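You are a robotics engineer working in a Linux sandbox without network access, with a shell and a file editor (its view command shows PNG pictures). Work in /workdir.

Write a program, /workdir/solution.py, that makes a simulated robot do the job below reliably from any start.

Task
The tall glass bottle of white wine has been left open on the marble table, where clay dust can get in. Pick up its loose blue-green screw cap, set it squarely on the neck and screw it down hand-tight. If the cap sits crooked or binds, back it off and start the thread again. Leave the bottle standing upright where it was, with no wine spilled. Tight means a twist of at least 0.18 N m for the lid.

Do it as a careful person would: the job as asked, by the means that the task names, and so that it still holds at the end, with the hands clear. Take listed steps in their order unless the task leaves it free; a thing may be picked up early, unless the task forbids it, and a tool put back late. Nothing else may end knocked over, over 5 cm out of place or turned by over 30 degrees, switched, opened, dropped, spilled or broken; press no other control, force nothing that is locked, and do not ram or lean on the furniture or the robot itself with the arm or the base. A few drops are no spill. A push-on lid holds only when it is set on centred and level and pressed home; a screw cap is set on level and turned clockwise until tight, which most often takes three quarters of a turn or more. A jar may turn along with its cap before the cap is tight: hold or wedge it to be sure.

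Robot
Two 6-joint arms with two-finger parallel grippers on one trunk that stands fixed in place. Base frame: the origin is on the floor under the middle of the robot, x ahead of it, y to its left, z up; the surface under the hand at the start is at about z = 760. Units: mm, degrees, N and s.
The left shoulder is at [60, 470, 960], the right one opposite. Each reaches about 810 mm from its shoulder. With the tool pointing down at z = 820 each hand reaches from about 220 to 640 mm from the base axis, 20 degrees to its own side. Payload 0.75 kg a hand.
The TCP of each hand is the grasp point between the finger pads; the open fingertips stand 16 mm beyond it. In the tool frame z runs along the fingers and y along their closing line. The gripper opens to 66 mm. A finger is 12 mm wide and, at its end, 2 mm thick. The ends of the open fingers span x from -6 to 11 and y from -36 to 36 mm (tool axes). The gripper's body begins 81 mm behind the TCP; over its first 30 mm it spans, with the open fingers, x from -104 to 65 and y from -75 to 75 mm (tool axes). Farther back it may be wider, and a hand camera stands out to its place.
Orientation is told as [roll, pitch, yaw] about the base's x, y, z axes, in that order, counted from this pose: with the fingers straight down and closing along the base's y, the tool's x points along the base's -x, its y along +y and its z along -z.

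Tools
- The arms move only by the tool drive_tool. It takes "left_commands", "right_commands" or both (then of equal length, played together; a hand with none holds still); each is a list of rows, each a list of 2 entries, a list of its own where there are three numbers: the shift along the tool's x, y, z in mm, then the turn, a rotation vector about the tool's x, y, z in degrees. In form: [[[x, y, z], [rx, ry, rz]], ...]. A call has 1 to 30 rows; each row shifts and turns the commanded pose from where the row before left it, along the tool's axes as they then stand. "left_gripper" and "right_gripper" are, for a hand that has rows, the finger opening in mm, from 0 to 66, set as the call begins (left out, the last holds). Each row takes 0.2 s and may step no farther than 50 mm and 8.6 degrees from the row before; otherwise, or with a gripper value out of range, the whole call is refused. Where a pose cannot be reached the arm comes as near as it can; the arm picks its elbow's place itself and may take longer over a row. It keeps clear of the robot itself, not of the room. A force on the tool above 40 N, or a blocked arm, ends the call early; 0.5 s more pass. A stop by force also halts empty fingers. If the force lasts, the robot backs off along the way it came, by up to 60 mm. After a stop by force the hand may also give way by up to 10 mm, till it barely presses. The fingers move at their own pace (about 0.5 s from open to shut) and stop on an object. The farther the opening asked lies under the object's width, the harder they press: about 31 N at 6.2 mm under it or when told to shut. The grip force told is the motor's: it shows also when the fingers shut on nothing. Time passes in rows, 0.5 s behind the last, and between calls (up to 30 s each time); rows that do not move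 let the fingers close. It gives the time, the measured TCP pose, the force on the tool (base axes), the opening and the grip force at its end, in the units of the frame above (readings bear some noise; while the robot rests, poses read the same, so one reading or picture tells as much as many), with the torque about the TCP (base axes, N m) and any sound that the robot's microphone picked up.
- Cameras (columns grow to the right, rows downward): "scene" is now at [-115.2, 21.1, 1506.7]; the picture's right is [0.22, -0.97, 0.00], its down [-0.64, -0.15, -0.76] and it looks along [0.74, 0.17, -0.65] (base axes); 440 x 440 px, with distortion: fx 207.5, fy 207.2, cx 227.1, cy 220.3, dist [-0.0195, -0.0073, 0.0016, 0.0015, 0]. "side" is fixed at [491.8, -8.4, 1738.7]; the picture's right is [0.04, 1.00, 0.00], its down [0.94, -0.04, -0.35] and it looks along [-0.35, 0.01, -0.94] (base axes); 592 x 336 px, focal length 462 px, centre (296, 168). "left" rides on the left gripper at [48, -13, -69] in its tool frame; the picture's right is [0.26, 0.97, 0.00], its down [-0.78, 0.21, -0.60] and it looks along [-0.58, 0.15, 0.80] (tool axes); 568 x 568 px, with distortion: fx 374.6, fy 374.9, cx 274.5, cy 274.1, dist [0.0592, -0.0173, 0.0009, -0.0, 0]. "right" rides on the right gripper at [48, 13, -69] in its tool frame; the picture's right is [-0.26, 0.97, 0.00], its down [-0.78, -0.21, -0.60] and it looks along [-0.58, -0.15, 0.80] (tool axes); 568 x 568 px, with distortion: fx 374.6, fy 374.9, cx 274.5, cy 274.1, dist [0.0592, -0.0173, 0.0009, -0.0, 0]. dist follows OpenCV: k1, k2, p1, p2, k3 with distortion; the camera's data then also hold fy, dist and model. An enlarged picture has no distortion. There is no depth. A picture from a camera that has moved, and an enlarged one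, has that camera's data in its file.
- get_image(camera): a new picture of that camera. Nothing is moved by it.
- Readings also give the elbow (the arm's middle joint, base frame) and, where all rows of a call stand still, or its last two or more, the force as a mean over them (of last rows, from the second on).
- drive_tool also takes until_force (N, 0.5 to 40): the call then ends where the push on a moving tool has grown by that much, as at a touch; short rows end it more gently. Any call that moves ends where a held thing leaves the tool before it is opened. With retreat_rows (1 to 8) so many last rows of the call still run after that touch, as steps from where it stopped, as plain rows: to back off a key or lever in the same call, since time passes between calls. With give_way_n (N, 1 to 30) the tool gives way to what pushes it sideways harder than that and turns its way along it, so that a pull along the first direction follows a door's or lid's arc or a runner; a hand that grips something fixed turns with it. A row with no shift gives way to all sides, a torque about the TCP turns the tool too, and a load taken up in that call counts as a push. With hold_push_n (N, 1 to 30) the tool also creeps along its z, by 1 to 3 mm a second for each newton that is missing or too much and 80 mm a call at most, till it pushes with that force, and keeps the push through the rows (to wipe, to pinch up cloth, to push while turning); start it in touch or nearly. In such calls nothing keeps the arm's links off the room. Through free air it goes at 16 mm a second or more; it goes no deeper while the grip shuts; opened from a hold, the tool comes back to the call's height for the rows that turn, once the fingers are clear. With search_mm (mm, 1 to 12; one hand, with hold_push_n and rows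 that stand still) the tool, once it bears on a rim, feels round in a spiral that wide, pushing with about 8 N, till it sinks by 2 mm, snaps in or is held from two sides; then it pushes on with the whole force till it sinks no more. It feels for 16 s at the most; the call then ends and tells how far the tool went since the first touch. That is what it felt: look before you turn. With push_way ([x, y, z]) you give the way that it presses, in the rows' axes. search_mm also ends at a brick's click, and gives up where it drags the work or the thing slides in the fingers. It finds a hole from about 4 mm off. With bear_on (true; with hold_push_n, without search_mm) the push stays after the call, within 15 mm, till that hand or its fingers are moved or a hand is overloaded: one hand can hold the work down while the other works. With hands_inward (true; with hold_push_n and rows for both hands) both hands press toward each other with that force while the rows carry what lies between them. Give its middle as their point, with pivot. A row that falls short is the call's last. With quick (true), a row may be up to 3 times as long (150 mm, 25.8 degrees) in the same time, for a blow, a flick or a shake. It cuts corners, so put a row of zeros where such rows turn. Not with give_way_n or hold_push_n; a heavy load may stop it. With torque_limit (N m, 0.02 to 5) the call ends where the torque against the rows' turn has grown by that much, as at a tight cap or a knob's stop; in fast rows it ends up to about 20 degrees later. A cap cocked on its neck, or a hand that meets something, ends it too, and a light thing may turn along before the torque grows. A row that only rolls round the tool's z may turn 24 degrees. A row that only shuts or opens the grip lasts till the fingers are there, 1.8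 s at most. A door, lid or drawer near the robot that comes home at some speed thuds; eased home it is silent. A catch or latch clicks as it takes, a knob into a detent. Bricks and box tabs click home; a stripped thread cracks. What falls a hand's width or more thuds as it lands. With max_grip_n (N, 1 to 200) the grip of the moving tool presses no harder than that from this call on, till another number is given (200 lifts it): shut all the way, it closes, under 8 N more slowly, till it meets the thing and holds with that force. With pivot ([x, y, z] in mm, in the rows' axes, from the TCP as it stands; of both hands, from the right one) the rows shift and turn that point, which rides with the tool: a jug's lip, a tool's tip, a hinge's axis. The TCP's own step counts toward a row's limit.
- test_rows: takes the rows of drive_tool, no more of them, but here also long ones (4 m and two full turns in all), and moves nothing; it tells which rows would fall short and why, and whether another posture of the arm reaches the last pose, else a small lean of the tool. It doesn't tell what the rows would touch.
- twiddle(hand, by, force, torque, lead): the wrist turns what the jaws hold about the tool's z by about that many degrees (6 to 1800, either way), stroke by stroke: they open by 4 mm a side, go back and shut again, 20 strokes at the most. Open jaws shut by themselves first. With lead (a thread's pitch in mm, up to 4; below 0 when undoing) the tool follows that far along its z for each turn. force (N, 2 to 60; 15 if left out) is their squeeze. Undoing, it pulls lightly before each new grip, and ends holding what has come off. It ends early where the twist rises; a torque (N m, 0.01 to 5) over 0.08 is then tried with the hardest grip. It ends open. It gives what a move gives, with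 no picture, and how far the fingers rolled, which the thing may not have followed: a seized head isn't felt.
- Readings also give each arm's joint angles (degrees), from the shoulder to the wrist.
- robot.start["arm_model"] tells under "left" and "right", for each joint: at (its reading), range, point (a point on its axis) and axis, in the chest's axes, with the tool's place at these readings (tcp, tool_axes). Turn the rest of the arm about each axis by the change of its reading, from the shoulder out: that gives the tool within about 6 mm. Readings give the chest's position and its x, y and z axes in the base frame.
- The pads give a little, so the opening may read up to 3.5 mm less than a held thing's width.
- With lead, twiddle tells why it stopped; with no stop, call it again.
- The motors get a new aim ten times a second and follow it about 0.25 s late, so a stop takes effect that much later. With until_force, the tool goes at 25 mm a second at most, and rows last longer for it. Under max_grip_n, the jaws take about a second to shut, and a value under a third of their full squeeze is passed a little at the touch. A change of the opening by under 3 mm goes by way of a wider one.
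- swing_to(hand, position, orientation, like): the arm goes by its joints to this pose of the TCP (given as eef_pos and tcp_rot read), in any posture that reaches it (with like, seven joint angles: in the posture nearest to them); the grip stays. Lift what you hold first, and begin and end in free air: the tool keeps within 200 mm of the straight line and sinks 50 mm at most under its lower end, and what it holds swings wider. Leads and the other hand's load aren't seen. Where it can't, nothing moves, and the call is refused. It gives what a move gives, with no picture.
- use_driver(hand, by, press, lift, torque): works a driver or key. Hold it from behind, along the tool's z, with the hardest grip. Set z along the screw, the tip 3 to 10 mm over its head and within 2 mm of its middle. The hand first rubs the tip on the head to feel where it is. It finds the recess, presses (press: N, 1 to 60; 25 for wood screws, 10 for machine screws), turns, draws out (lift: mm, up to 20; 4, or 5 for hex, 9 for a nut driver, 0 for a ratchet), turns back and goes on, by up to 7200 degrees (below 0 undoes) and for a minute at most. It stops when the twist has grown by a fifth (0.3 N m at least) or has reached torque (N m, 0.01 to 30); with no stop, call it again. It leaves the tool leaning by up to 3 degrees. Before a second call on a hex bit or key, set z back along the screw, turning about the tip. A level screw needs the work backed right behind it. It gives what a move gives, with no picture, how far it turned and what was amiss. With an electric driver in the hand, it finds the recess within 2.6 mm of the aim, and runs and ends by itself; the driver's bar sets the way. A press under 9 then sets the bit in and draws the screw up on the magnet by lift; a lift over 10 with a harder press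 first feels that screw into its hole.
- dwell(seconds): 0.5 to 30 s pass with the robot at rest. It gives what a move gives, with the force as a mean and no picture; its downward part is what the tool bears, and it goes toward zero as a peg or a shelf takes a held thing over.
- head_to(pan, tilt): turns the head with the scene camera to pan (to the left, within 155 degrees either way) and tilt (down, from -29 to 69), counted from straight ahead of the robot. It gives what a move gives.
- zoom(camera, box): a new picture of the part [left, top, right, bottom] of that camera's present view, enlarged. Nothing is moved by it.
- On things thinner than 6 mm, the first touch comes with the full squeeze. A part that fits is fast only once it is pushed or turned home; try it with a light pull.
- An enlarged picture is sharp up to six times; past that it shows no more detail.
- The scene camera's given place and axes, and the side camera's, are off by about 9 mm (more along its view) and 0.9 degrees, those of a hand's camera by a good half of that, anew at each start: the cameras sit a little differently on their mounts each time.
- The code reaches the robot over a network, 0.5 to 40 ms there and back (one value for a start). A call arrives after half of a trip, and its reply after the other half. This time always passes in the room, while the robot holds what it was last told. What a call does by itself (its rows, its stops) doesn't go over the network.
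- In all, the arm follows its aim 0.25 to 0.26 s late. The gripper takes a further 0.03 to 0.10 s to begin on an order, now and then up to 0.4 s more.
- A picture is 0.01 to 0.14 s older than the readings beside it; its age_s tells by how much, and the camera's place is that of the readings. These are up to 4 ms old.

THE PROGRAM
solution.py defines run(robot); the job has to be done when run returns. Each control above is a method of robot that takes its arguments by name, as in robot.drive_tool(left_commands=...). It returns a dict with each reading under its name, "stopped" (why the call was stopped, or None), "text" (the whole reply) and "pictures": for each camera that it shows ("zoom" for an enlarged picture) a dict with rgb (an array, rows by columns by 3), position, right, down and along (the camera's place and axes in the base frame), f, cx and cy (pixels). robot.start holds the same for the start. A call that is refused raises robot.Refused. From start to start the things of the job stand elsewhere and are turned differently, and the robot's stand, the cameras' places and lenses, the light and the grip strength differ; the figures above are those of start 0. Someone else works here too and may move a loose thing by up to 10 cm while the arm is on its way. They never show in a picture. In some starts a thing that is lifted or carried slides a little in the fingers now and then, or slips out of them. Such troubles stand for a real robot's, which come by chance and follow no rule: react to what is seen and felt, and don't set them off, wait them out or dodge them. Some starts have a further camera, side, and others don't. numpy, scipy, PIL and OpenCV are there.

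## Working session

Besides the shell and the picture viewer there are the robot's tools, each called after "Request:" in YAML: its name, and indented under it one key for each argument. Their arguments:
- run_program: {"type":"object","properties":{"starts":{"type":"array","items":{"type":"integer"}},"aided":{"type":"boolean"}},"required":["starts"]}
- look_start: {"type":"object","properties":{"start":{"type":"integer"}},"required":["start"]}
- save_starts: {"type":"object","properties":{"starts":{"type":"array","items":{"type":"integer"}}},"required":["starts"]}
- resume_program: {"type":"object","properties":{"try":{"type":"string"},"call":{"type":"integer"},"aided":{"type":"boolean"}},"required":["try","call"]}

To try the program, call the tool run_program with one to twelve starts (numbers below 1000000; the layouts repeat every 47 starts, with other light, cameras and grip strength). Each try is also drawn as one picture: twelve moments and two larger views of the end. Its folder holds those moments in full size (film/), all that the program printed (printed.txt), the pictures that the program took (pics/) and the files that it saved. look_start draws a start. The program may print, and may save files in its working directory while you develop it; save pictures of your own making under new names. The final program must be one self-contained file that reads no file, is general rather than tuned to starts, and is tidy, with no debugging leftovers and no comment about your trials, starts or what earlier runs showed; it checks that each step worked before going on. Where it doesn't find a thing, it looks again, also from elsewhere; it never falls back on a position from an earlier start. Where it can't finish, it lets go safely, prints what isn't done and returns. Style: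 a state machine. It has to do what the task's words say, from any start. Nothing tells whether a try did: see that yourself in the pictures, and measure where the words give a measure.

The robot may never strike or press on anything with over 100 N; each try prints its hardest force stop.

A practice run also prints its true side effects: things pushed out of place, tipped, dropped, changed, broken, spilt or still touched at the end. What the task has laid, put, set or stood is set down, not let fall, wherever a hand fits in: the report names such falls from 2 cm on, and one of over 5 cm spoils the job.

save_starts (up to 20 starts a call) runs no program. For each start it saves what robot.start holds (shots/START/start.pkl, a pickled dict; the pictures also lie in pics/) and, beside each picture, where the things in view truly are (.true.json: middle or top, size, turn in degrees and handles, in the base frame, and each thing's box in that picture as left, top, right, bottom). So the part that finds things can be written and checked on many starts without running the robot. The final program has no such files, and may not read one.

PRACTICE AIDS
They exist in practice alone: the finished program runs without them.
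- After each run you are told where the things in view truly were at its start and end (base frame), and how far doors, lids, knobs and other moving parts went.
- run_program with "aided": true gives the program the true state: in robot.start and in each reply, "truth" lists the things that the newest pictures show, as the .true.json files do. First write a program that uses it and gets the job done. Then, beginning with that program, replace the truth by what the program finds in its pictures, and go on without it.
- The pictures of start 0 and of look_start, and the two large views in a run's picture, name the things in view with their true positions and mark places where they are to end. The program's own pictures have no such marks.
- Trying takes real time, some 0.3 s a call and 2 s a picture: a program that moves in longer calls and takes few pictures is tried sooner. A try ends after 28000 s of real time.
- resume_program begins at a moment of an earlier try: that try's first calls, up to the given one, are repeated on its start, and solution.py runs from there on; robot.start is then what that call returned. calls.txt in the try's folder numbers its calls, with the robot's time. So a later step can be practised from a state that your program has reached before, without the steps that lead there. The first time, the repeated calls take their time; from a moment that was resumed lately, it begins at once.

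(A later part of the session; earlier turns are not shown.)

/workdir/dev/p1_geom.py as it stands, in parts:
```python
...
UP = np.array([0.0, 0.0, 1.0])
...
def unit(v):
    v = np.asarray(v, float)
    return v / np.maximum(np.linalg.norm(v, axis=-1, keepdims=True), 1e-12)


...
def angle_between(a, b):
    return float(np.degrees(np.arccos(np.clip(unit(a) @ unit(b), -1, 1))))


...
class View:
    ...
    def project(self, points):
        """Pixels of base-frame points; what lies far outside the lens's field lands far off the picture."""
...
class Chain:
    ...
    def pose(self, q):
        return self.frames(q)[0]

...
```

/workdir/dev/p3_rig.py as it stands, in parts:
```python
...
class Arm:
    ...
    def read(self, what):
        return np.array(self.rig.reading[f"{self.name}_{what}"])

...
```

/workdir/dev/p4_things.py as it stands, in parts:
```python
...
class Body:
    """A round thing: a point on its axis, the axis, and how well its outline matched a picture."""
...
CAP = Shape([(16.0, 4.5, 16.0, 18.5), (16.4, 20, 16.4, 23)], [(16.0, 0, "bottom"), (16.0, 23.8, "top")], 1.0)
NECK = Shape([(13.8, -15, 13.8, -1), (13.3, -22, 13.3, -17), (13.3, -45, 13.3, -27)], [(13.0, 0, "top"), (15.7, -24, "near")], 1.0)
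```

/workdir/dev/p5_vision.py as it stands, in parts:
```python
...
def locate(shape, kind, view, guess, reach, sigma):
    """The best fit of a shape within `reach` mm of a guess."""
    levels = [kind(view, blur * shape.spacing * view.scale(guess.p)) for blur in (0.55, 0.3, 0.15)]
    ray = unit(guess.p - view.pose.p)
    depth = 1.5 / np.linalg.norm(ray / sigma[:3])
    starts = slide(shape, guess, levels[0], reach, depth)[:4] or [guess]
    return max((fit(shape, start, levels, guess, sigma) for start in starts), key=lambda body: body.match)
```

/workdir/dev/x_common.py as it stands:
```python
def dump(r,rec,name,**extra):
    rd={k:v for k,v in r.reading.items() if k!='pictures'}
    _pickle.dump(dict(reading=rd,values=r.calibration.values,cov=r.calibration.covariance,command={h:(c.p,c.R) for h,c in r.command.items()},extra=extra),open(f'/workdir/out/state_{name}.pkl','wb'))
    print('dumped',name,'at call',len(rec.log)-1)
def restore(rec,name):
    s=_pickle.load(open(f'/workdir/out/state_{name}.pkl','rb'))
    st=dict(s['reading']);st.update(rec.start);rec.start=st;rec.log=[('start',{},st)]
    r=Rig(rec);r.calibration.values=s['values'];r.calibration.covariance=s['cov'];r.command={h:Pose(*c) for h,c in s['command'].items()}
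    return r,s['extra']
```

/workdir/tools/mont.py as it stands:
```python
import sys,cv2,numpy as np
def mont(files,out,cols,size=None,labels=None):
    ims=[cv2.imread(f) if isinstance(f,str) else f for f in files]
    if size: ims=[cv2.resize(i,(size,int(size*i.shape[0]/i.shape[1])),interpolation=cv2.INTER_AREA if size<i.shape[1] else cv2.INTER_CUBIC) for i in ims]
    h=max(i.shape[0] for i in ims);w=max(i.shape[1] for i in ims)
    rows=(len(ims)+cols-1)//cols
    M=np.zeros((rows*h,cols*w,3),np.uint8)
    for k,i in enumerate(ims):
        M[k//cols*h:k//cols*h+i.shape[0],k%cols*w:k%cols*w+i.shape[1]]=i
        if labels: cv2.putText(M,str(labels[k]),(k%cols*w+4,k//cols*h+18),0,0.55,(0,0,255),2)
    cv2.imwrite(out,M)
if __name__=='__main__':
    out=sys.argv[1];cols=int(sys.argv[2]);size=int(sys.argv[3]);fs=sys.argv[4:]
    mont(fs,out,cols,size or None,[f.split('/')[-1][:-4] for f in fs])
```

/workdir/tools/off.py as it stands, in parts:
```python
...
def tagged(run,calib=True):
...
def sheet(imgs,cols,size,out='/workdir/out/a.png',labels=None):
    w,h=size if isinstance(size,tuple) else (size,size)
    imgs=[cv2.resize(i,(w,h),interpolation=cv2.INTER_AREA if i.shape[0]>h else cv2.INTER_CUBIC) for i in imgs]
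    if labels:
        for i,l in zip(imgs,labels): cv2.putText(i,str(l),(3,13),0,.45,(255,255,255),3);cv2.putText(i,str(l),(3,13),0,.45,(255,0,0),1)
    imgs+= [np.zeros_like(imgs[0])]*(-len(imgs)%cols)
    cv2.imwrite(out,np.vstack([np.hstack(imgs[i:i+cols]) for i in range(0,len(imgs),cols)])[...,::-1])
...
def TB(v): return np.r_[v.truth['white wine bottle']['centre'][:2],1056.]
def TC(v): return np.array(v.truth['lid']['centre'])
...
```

View /workdir/out/a.png

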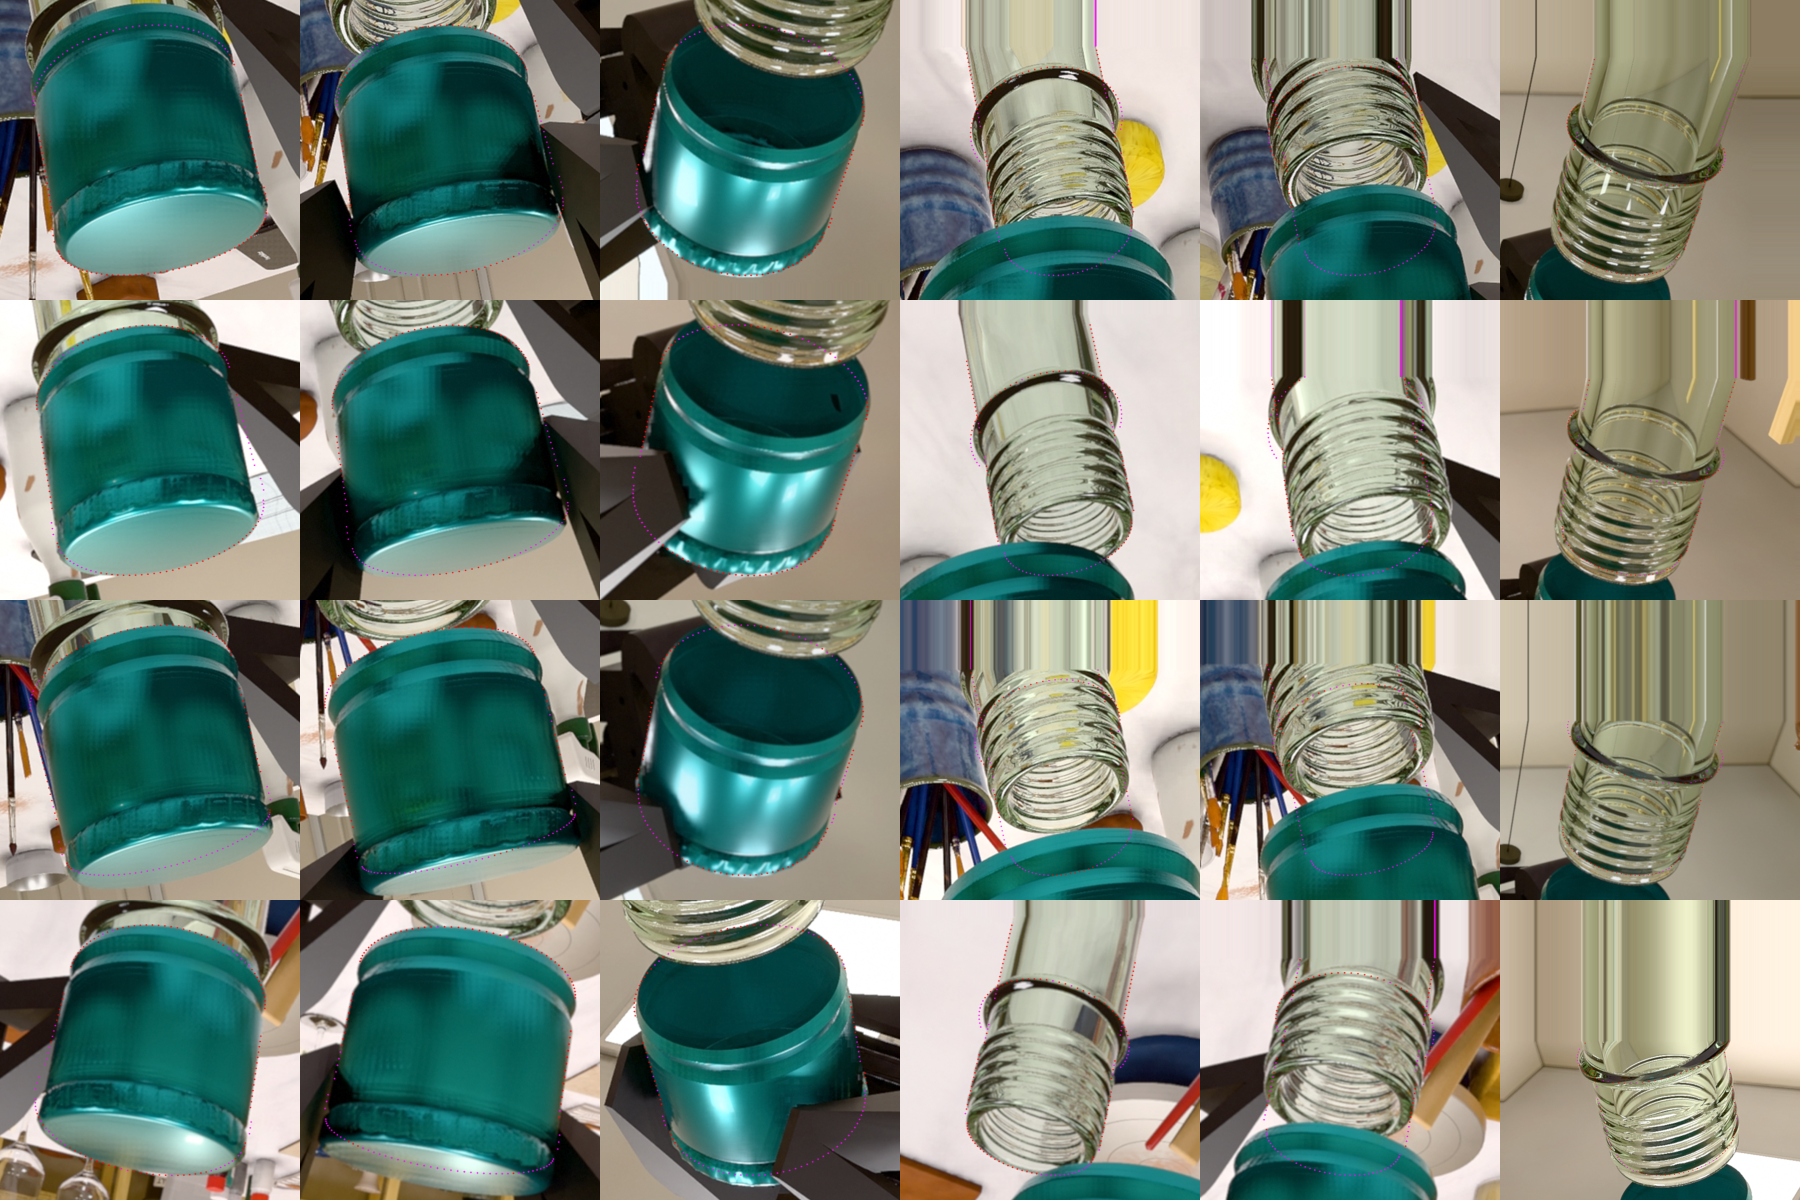

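```bash
cd /workdir && python3 - <<'E'
exec(open('/workdir/tools/off.py').read())
im=[]
def flat(v,b,z0,z1,half,s):
    d=unit(np.cross(b.axis,v.pose.p-b.p));zz,xx=np.meshgrid(np.arange(z1,z0,-1/s),np.arange(-half,half,1/s),indexing='ij')
    u=v.project(b.p+zz[...,None]*b.axis+xx[...,None]*d).astype(np.float32)
    o=cv2.remap((255*(v.rgb/255.)**.7).astype(np.uint8),u[...,0],u[...,1],cv2.INTER_CUBIC)
    for x in (-17,-16,-15,-14,-13,13,14,15,16,17):
        for z in range(int(z0),int(z1),2): cv2.circle(o,(int((x+half)*s),int((z1-z)*s)),2 if z%10==0 else 1,(255,0,0),-1)
    return o
for run,tag,i,sh in(('023_start103','khover',1,NECK),('023_start104','khover',1,NECK),('023_start107','zstandby',0,NECK),('023_start105','near',0,CAP),('023_start103','zreleased',0,CAP),('023_start103','khover',1,CAP)):
    L,V,c=tagged(run);v=[v for v in V if v.tag==tag][i]
    b=Body(TC(v)-12*UP if sh is CAP else TB(v));E=CapEdges if sh is CAP else GlassEdges
    b2=locate(sh,E,v,b,12,np.array([8,8,8,.3]));print(angle_between(v.pose.p-b2.p,UP)-90,np.linalg.norm(v.pose.p-b2.p))
    im.append(flat(v,b2,*((-14,40) if sh is CAP else (-42,12)),20,15))
sheet(im,3,(600,810))
E
```

```text
37.15137742765428 182.05334099922862
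34.128238017413096 185.38402059228306
-32.40271921357989 168.41297332645632
-24.713215833008945 127.5327273941763
-30.807788023787595 126.15197729272877
41.35020264125686 194.1617162130024
```

View /workdir/out/a.png

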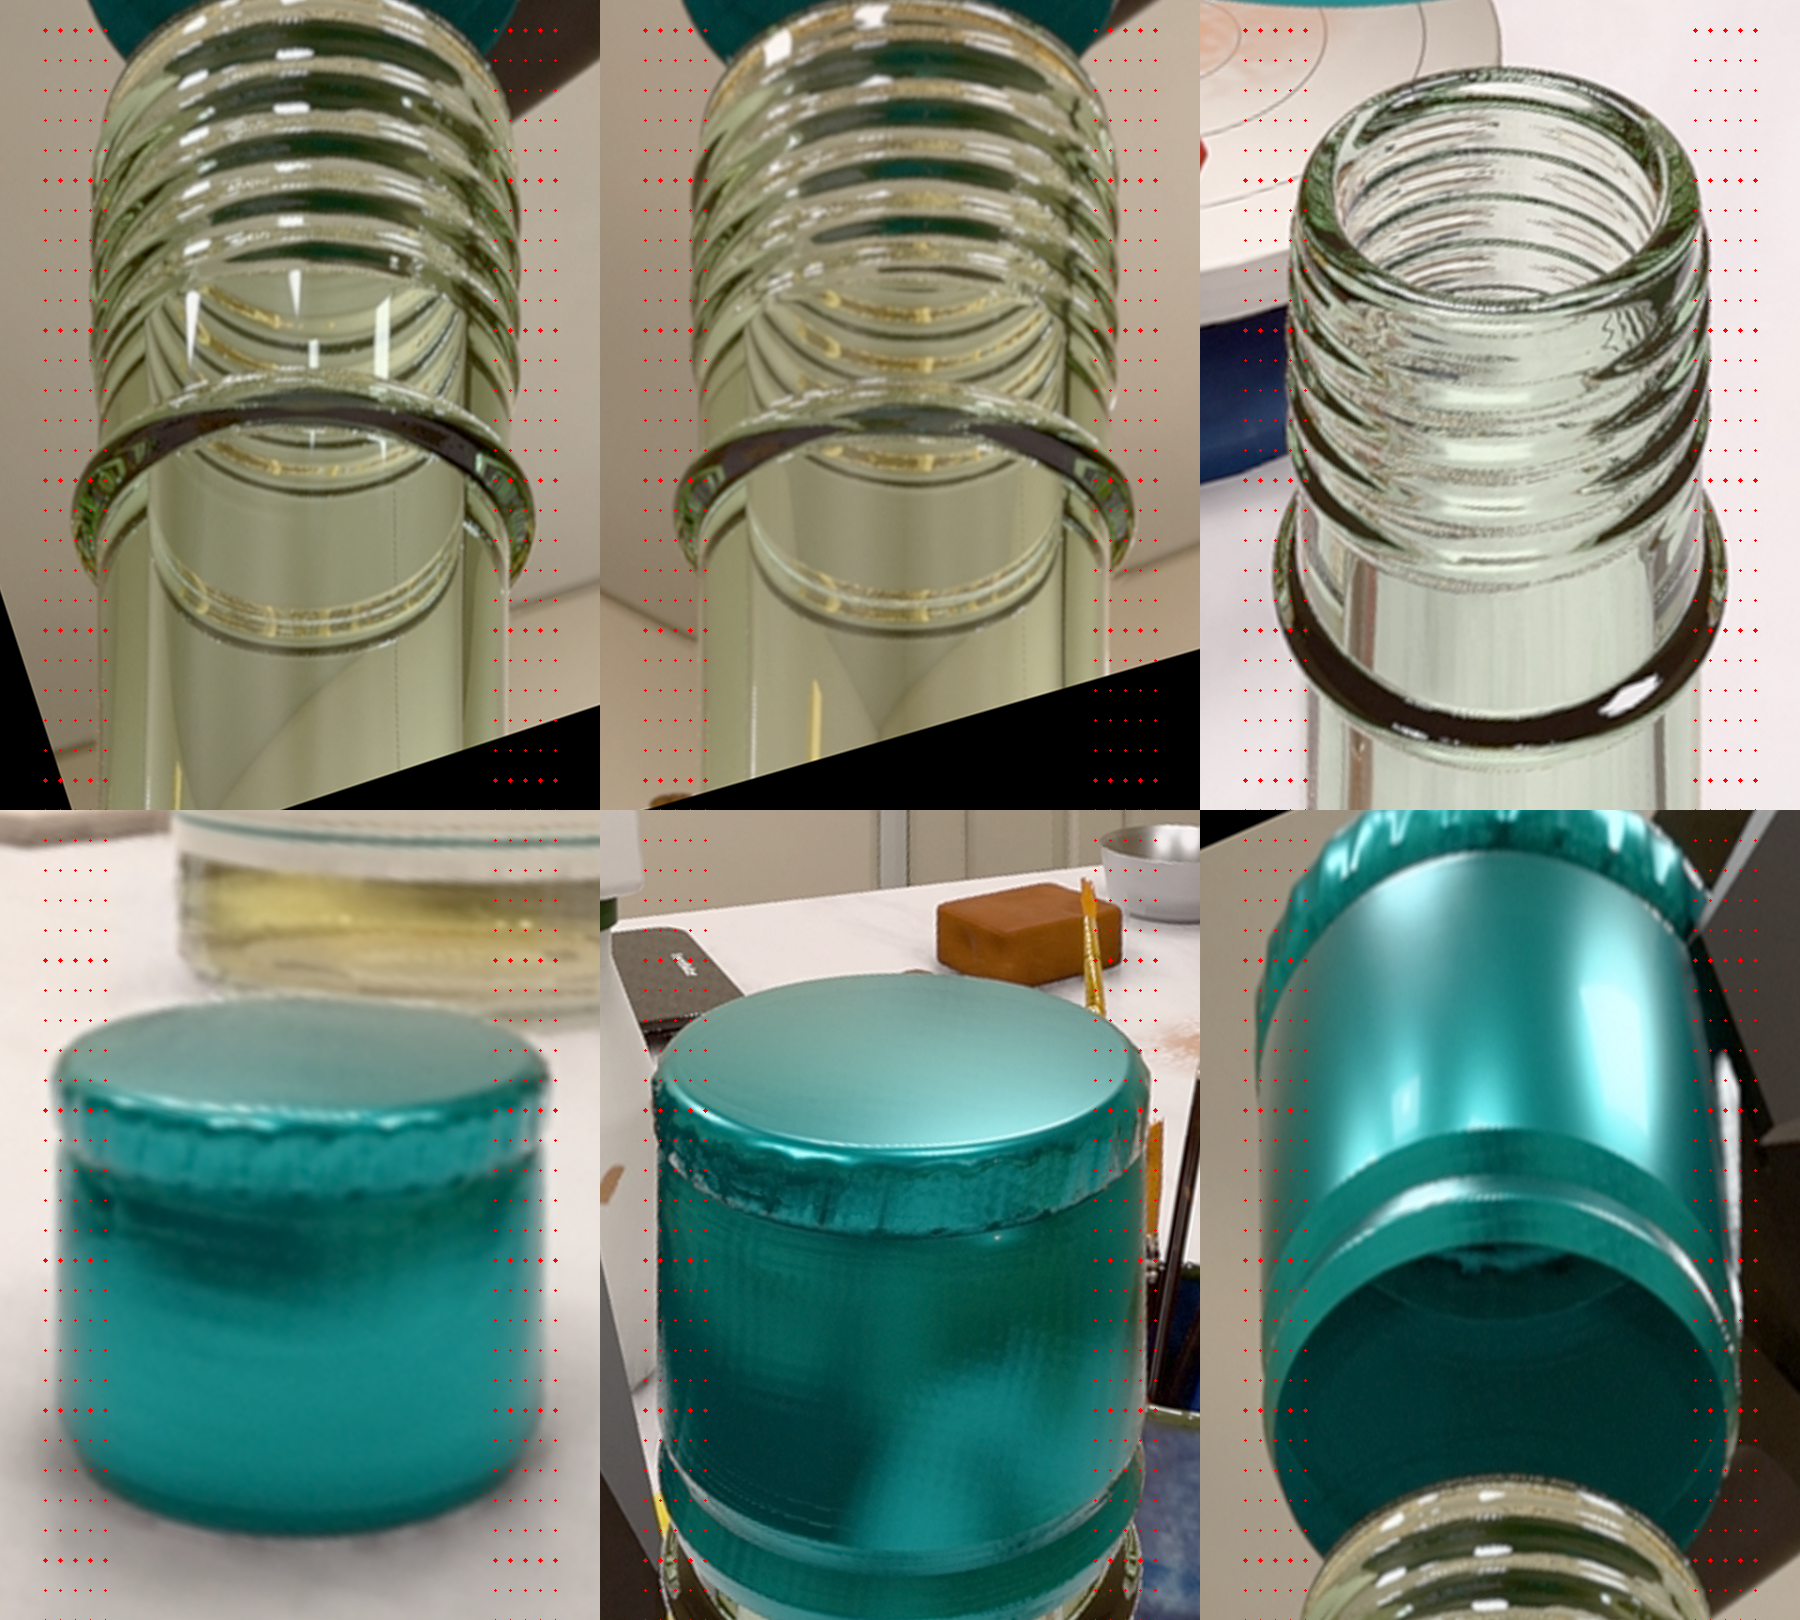

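```bash
cd /workdir && ls -la . dev tools && cat build.sh && cat dev/p1_geom.py dev/p2_calib.py
```

```text
.:
total 88
drwxr-xr-x 10 agent agent  4096 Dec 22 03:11 .
drwxr-xr-x 22 root  root   4096 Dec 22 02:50 ..
drwxr-xr-x  2 agent agent  4096 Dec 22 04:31 __pycache__
-rwxr-xr-x  1 agent agent   136 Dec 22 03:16 build.sh
drwxr-xr-x  2 agent agent  4096 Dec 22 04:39 dev
drwxr-xr-x  2 agent agent  4096 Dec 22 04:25 out
drwxr-xr-x  2 agent agent  4096 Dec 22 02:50 pics
drwxr-xr-x 36 agent agent  4096 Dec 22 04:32 runs
drwxr-xr-x 53 agent agent  4096 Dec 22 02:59 shots
-rw-r--r--  1 agent agent 42846 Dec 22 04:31 solution.py
drwxr-xr-x  3 agent agent  4096 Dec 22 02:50 start0
drwxr-xr-x  2 agent agent  4096 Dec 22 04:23 tools

dev:
total 144
drwxr-xr-x  2 agent agent 4096 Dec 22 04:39 .
drwxr-xr-x 10 agent agent 4096 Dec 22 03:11 ..
-rw-r--r--  1 agent agent 6586 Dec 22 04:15 c1.py
-rw-r--r--  1 agent agent 7060 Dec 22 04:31 c2.py
-rw-r--r--  1 agent agent 1973 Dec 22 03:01 e1.py
-rw-r--r--  1 agent agent  964 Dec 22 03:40 e10.py
-rw-r--r--  1 agent agent 1304 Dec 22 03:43 e11.py
-rw-r--r--  1 agent agent 1400 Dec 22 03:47 e12.py
-rw-r--r--  1 agent agent 1480 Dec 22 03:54 e13.py
-rw-r--r--  1 agent agent 1189 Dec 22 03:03 e2.py
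-rw-r--r--  1 agent agent  894 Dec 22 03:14 e3.py
-rw-r--r--  1 agent agent 1701 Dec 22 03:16 e4.py
-rw-r--r--  1 agent agent 1432 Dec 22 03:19 e5.py
-rw-r--r--  1 agent agent 1482 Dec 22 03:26 e6.py
-rw-r--r--  1 agent agent  451 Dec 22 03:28 e7.py
-rw-r--r--  1 agent agent 1108 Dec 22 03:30 e8.py
-rw-r--r--  1 agent agent  854 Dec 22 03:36 e9.py
-rw-r--r--  1 agent agent 1472 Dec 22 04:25 f1.py
-rw-r--r--  1 agent agent 3529 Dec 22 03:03 lib0.py
-rw-r--r--  1 agent agent 7568 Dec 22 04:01 p1_geom.py
-rw-r--r--  1 agent agent 7794 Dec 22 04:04 p2_calib.py
-rw-r--r--  1 agent agent 9200 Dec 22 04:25 p3_rig.py
-rw-r--r--  1 agent agent 3358 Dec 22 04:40 p4_things.py
-rw-r--r--  1 agent agent 5911 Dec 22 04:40 p5_vision.py
-rw-r--r--  1 agent agent 8895 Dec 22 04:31 p6_plan.py
-rw-r--r--  1 agent agent 1219 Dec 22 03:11 rec.py
-rw-r--r--  1 agent agent  672 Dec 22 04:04 x_common.py

tools:
total 60
drwxr-xr-x  2 agent agent 4096 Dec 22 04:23 .
drwxr-xr-x 10 agent agent 4096 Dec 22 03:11 ..
-rw-r--r--  1 agent agent 6156 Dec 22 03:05 ba.py
-rw-r--r--  1 agent agent 1085 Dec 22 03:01 camerr.py
-rw-r--r--  1 agent agent  571 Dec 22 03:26 cmd.py
-rw-r--r--  1 agent agent  575 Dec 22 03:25 dbg.py
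-rw-r--r--  1 agent agent 2733 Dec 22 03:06 fiterr.py
-rw-r--r--  1 agent agent 1203 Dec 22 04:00 handfit.py
-rw-r--r--  1 agent agent 1388 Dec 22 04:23 lagdata.py
-rw-r--r--  1 agent agent  835 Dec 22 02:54 mont.py
-rw-r--r--  1 agent agent 3710 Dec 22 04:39 off.py
-rw-r--r--  1 agent agent 1067 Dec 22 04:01 plantest.py
-rw-r--r--  1 agent agent  689 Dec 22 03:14 stic.py
-rw-r--r--  1 agent agent  654 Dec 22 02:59 summ.py
#!/bin/bash
cd /workdir; cat dev/p[0-9]*.py dev/rec.py dev/x_common.py dev/$1.py > solution.py; python3 -m py_compile solution.py; date
import itertools
from dataclasses import dataclass, field

import cv2
import numpy as np
from scipy import ndimage, sparse
from scipy.optimize import least_squares
from scipy.spatial import KDTree
from scipy.spatial.transform import Rotation

UP = np.array([0.0, 0.0, 1.0])
FINGERS_DOWN = np.diag([-1.0, 1.0, -1.0])
JOINTS = [0, 1, 3, 4, 5, 6]
HANDS = ("left", "right")


# ---------------------------------------------------------------- geometry

def unit(v):
    v = np.asarray(v, float)
    return v / np.maximum(np.linalg.norm(v, axis=-1, keepdims=True), 1e-12)


def rot(vector):
    """Rotation matrix of a rotation vector in degrees."""
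    return cv2.Rodrigues(np.radians(np.asarray(vector, float)))[0]


def rotvec(matrix):
    return Rotation.from_matrix(matrix).as_rotvec(degrees=True)


def angle_between(a, b):
    return float(np.degrees(np.arccos(np.clip(unit(a) @ unit(b), -1, 1))))


def azimuth(v):
    return float(np.degrees(np.arctan2(v[1], v[0])))


def heading(degrees):
    return np.array([np.cos(np.radians(degrees)), np.sin(np.radians(degrees)), 0.0])


def wrap(degrees):
    return (degrees + 180.0) % 360.0 - 180.0


def leaning(towards, lean):
    """Tool axes with the fingers raised by `lean` from straight down to the compass way `towards`."""
    return rot([0, 0, towards]) @ rot([0, -lean, 0]) @ FINGERS_DOWN


def skew(v):
    out = np.zeros(v.shape[:-1] + (3, 3))
    out[..., 0, 1], out[..., 0, 2], out[..., 1, 2] = -v[..., 2], v[..., 1], -v[..., 0]
    return out - np.swapaxes(out, -1, -2)


@dataclass
class Pose:
    p: np.ndarray
    R: np.ndarray

    def __mul__(self, other):
        return Pose(self.p + self.R @ other.p, self.R @ other.R)

    def inverse(self):
        return Pose(-self.R.T @ self.p, self.R.T)

    def outer(self, points):
        return np.asarray(points, float) @ self.R.T + self.p

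    def inner(self, points):
        return (np.asarray(points, float) - self.p) @ self.R

    def shifted(self, by):
        return Pose(self.p + by, self.R)

    def turned(self, vector, about):
        turn = rot(vector)
        return Pose(about + turn @ (self.p - about), turn @ self.R)

    def minus(self, other):
        """Shift (mm) and turn (degrees), in base axes, that lead from `other` to this pose."""
        return np.r_[self.p - other.p, rotvec(self.R @ other.R.T)]

    def plus(self, step):
        return Pose(self.p + step[:3], rot(step[3:]) @ self.R)


class View:
    """A picture with its lens and the pose of its camera."""

    def __init__(self, camera, picture, joints=None):
        self.camera, self.joints, self.rgb = camera, joints, picture["rgb"]
        self.f = float(picture["f"])
        self.K = np.array([[self.f, 0, picture["cx"] - 0.5],
                           [0, picture.get("fy", self.f), picture["cy"] - 0.5], [0, 0, 1]])
        self.dist = np.array(picture.get("dist", np.zeros(5)), float)
        u, _, vt = np.linalg.svd(np.array([picture["right"], picture["down"], picture["along"]]).T)
        self.told = self.pose = Pose(np.array(picture["position"], float), u @ vt)
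        self.size = np.array(self.rgb.shape[1::-1])

    def project(self, points):
        """Pixels of base-frame points; what lies far outside the lens's field lands far off the picture."""
        local = self.pose.inner(points)
        x = local[..., :2] / np.maximum(local[..., 2:], 1e-3)
        r2 = np.minimum((x * x).sum(-1, keepdims=True), 2.5)
        k1, k2, p1, p2, k3 = self.dist
        tangential = np.array([p2, p1])
        x = x * (1 + r2 * (k1 + r2 * (k2 + r2 * k3)) + 2 * np.clip(x @ tangential, -0.1, 0.1)[..., None]) + r2 * tangential
        return np.clip(x * self.K.diagonal()[:2] + self.K[:2, 2], -3e4, 3e4)

    def normalised(self, pixels):
        return cv2.undistortPoints(np.asarray(pixels, float).reshape(-1, 1, 2), self.K, self.dist)[:, 0]

    def rays(self, pixels):
        x = self.normalised(pixels)
        return unit(np.c_[x, np.ones(len(x))] @ self.pose.R.T)

    def at_height(self, pixel, z):
        ray = self.rays(pixel)[0]
        return self.pose.p + ray * (z - self.pose.p[2]) / min(ray[2], -1e-3)

    def shows(self, pixels, margin=0):
        return ((pixels >= margin) & (pixels <= self.size - 1 - margin)).all(-1)

    def scale(self, point):
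        """Pixels per mm at a point."""
        return self.f / max(self.pose.inner(point)[2], 1.0)


class Chain:
    """Kinematics of one arm: three joints that place the wrist and three that meet in it."""

    def __init__(self, model, chest):
        self.axes = unit(np.array(model["axis"])[JOINTS] @ chest.R.T)
        self.points = chest.outer(np.array(model["point"])[JOINTS])
        self.home = chest * Pose(np.array(model["tcp"]), Rotation.from_matrix(np.array(model["tool_axes"]).T).as_matrix())
        self.home, self.axes, self.points = self.frames(-np.array(model["at"])[JOINTS])
        self.limits = np.array(model["range"])[JOINTS]
        self.shoulder, elbow, wrist = self.points[[1, 2, 4]]
        self.upper, self.fore = np.linalg.norm(elbow - self.shoulder), np.linalg.norm(wrist - elbow)
        self.hand = np.linalg.norm(self.home.p - wrist)
        self.crook = angle_between(elbow - self.shoulder, wrist - elbow)

    def frames(self, q):
        """The tool's pose and each joint's axis and point at the joint angles q."""
        link, axes, points = Pose(np.zeros(3), np.eye(3)), [], []
        for axis, point, angle in zip(self.axes, self.points, q):
            axes.append(link.R @ axis)
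            points.append(link.outer(point))
            turn = rot(axis * angle)
            link = link * Pose(point - turn @ point, turn)
        return link * self.home, np.array(axes), np.array(points)

    def pose(self, q):
        return self.frames(q)[0]

    def jacobian(self, q, at=None):
        tool, axes, points = self.frames(q)
        return np.r_[np.radians(np.cross(axes, (tool.p if at is None else at) - points)).T, axes.T]

    def spare_reach(self, pose):
        return self.upper + self.fore - np.linalg.norm(pose.p - self.hand * pose.R[:, 2] - self.shoulder)

    def solutions(self, pose):
        """Elbow-up joint angles for a pose: one set for each way of bending the wrist."""
        reach = pose.p - self.hand * pose.R[:, 2] - self.shoulder
        span = np.linalg.norm(reach)
        if not 100 < span < self.upper + self.fore:
            return []
        at_shoulder, at_wrist = (np.degrees(np.arccos((a * a + span * span - b * b) / (2 * a * span)))
                                 for a, b in ((self.upper, self.fore), (self.fore, self.upper)))
        q = np.zeros(6)
        q[:3] = (azimuth(reach) * self.axes[0, 2], angle_between(reach, UP) - at_shoulder - self.crook,
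                 at_shoulder + at_wrist + self.crook)
        straight, axes, _ = self.frames(q)
        basis = np.array([np.cross(axes[4], axes[3]), axes[4], axes[3]]).T
        turn = basis.T @ pose.R @ straight.R.T @ basis
        roll, bend, spin = np.degrees([np.arctan2(turn[1, 2], turn[0, 2]), np.arccos(np.clip(turn[2, 2], -1, 1)),
                                       np.arctan2(turn[2, 1], -turn[2, 0])])
        sense = np.sign(axes[3] @ axes[5])
        both = [np.r_[q[:3], wrap(np.array([roll + flip, side * bend, sense * (spin + flip)]))]
                for side, flip in ((1, 0), (-1, 180))]
        return [s for s in both if (s > self.limits[:, 0] + 3).all() and (s < self.limits[:, 1] - 3).all()]

    def nearest(self, pose, like):
        return min(self.solutions(pose), key=lambda q: np.abs(q - like).sum(), default=None)


# ---------------------------------------------------------------- self-calibration

class Calibration:
    """The joints' zero errors and the cameras' mounting errors, found from the room's features in many views."""

    PRIOR = np.r_[np.tile([1.2, 1.2, 1.2, 2.5, 2.5, 2.5, 2.5, 2.5, 3.0, 0.4, 0.4, 0.4], 2), [5.0] * 3, [0.5] * 3]
    PLAY = np.array([0.6, 0.6, 0.6, 0.06, 0.06, 0.06])
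    JOINT = {"left": slice(0, 6), "right": slice(12, 18)}
    MOUNT = {"left": slice(6, 12), "right": slice(18, 24), "scene": slice(24, 30)}

    def __init__(self, chains):
        self.chains = chains
        self.values = np.zeros(len(self.PRIOR))
        self.covariance = np.diag(self.PRIOR ** 2)

    def offsets(self, hand):
        return self.values[self.JOINT[hand]]

    def true(self, hand, q, told):
        """Where something on the hand truly is, given where the motors say it is."""
        chain = self.chains[hand]
        return chain.pose(q + self.offsets(hand)) * chain.pose(q).inverse() * told

    def camera_pose(self, view):
        mount = self.values[self.MOUNT[view.camera]]
        pose = view.told * Pose(mount[:3], rot(mount[3:]))
        return pose if view.joints is None else self.true(view.camera, view.joints, pose)

    def _sensitivity(self, view):
        gain = np.zeros((6, len(self.values)))
        gain[:, self.MOUNT[view.camera]] = np.kron(np.eye(2), view.pose.R)
        if view.joints is not None:
            q = view.joints + self.offsets(view.camera)
            gain[:, self.JOINT[view.camera]] = self.chains[view.camera].jacobian(q, view.pose.p)
        return gain

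    @staticmethod
    def _features(view):
        if not hasattr(view, "features"):
            mask = cv2.dilate(robot_mask(view), np.ones((21, 21))) == 0
            sift = cv2.SIFT_create(900, contrastThreshold=0.015, enable_precise_upscale=True)
            keys, descriptors = sift.detectAndCompute(cv2.cvtColor(view.rgb, cv2.COLOR_RGB2GRAY), mask.astype(np.uint8))
            small = [i for i, key in enumerate(keys) if key.size < 14]
            view.features = None
            if len(small) >= 15:
                descriptors = descriptors[small]
                view.features = (view.normalised([keys[i].pt for i in small]),
                                 np.sqrt(descriptors / descriptors.sum(1, keepdims=True)))
        return view.features

    def _tracks(self, views):
        """Features that are seen in three views or more: view number, track number and direction of each sighting."""
        features = [self._features(view) for view in views]
        first = np.cumsum([0] + [len(f[0]) if f else 0 for f in features])
        links = [np.zeros((0, 2), int)]
        for i, j in itertools.combinations(range(len(views)), 2):
            if not (features[i] and features[j]) or views[i].pose.R[:, 2] @ views[j].pose.R[:, 2] < 0.5:
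                continue
            (xi, di), (xj, dj) = features[i], features[j]
            distance = 2 - 2 * di @ dj.T
            two = np.partition(distance, 1, axis=1)
            a = np.flatnonzero(two[:, 0] < 0.58 * two[:, 1])
            b = distance[a].argmin(1)
            if len(a) < 14:
                continue
            _, agree = cv2.findEssentialMat(xi[a], xj[b], np.eye(3), cv2.USAC_ACCURATE, 0.999, 1.2 / views[i].f)
            if agree is not None and agree.sum() >= 12:
                links.append(np.c_[a + first[i], b + first[j]][agree[:, 0] > 0])
        links = np.concatenate(links)
        graph = sparse.coo_matrix((np.ones(len(links)), links.T), shape=(first[-1],) * 2)
        track = sparse.csgraph.connected_components(graph, directed=False)[1]
        seen_in = np.repeat(np.arange(len(views)), np.diff(first))
        sightings = np.bincount(track)
        distinct = np.bincount(np.unique(track * len(views) + seen_in) // len(views))
        keep = ((sightings >= 3) & (sightings == distinct))[track]
        directions = np.concatenate([np.zeros((0, 2))] + [f[0] for f in features if f])
        return seen_in[keep], np.unique(track[keep], return_inverse=True)[1], directions[keep]

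    def fit(self, views):
        """Bundle adjustment. Returns how many sightings of each view agree with the result."""
        seen_in, track, seen = self._tracks(views)
        if len(track) < 60:
            return np.zeros(len(views), int)
        n, count, shared = len(track), track.max() + 1, len(self.values)
        focal = np.array([min(view.f, 500) for view in views])[seen_in, None]
        sigma = np.r_[self.PRIOR, np.concatenate([self.PLAY * (0.1 if v.joints is None else 1) for v in views])]
        play = np.zeros((len(views), 6))

        def blocks(jacobian, owner):
            return sparse.bsr_matrix((jacobian, owner, np.arange(n + 1)),
                                     shape=(2 * n, jacobian.shape[2] * (owner.max() + 1))).tocsr()

        for step, tolerance in enumerate(np.repeat([40, 20, 10, 5, 2, 1], [4, 3, 3, 3, 4, 6])):
            for view, own in zip(views, play):
                view.pose = self.camera_pose(view).plus(own)
            R = np.array([view.pose.R for view in views])[seen_in]
            P = np.array([view.pose.p for view in views])[seen_in]
            if step in (0, 4, 7, 10):
                ray = unit(np.einsum("nij,nj->ni", R, np.c_[seen, np.ones(n)]))
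                across = np.eye(3) * 1.0001 - ray[:, :, None] * ray[:, None, :]
                lhs, rhs = np.zeros((count, 3, 3)), np.zeros((count, 3))
                np.add.at(lhs, track, across)
                np.add.at(rhs, track, np.einsum("nij,nj->ni", across, P + 800 * ray))
                points = np.linalg.solve(lhs, rhs[..., None])[..., 0]
            offset = points[track] - P
            local = np.einsum("nji,nj->ni", R, offset)
            depth = np.maximum(local[:, 2:], 30)
            residual = (local[:, :2] / depth - seen) * focal
            error = np.linalg.norm(residual, axis=1) + 1e3 * (local[:, 2] < 30)
            weight = ((1 + (error / tolerance) ** 2) ** -0.5 / max(tolerance / 2, 0.6))[:, None]
            lens = np.concatenate([np.tile(np.eye(2), (n, 1, 1)), -(local[:, :2] / depth)[..., None]], 2)
            by_point = (lens * (focal * weight / depth)[..., None]) @ R.transpose(0, 2, 1)
            by_view = np.concatenate([-by_point, np.radians(by_point @ skew(offset))], 2)
            A, B, r = blocks(by_view, seen_in), blocks(by_point, track), (residual * weight).ravel()
            inner = np.zeros((count, 3, 3))
            np.add.at(inner, track, by_point.transpose(0, 2, 1) @ by_point)
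            inner += np.eye(3) * (1e-6 + 1e-4 * (tolerance > 2) * np.trace(inner, axis1=1, axis2=2)[:, None, None])
            inner = sparse.bsr_matrix((np.linalg.inv(inner), np.arange(count), np.arange(count + 1))).tocsr()
            mixed = A.T @ B
            gain = np.c_[np.concatenate([self._sensitivity(view) for view in views]), np.eye(play.size)][:A.shape[1]]
            normal = gain.T @ (A.T @ A - mixed @ inner @ mixed.T).toarray() @ gain + np.diag(sigma ** -2)
            slope = gain.T @ (A.T @ r - mixed @ (inner @ (B.T @ r))) + np.r_[self.values, play.ravel()] / sigma ** 2
            change = -np.linalg.solve(normal, slope)
            points -= (inner @ (B.T @ r + mixed.T @ (gain @ change))).reshape(-1, 3)
            self.values += change[:shared]
            play += change[shared:].reshape(-1, 6)
        self.covariance = np.linalg.inv(normal)[:shared, :shared]
        self.points, self.play = points, play
        return np.bincount(seen_in[error < 1.5], minlength=len(views))


def robot_mask(view):
    """The large near-black patches of a picture: fingers, arms and the robot's stand."""
    dark = (view.rgb.max(2) < 75).astype(np.uint8)
    return cv2.morphologyEx(dark, cv2.MORPH_OPEN, np.ones((9, 9)))
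```

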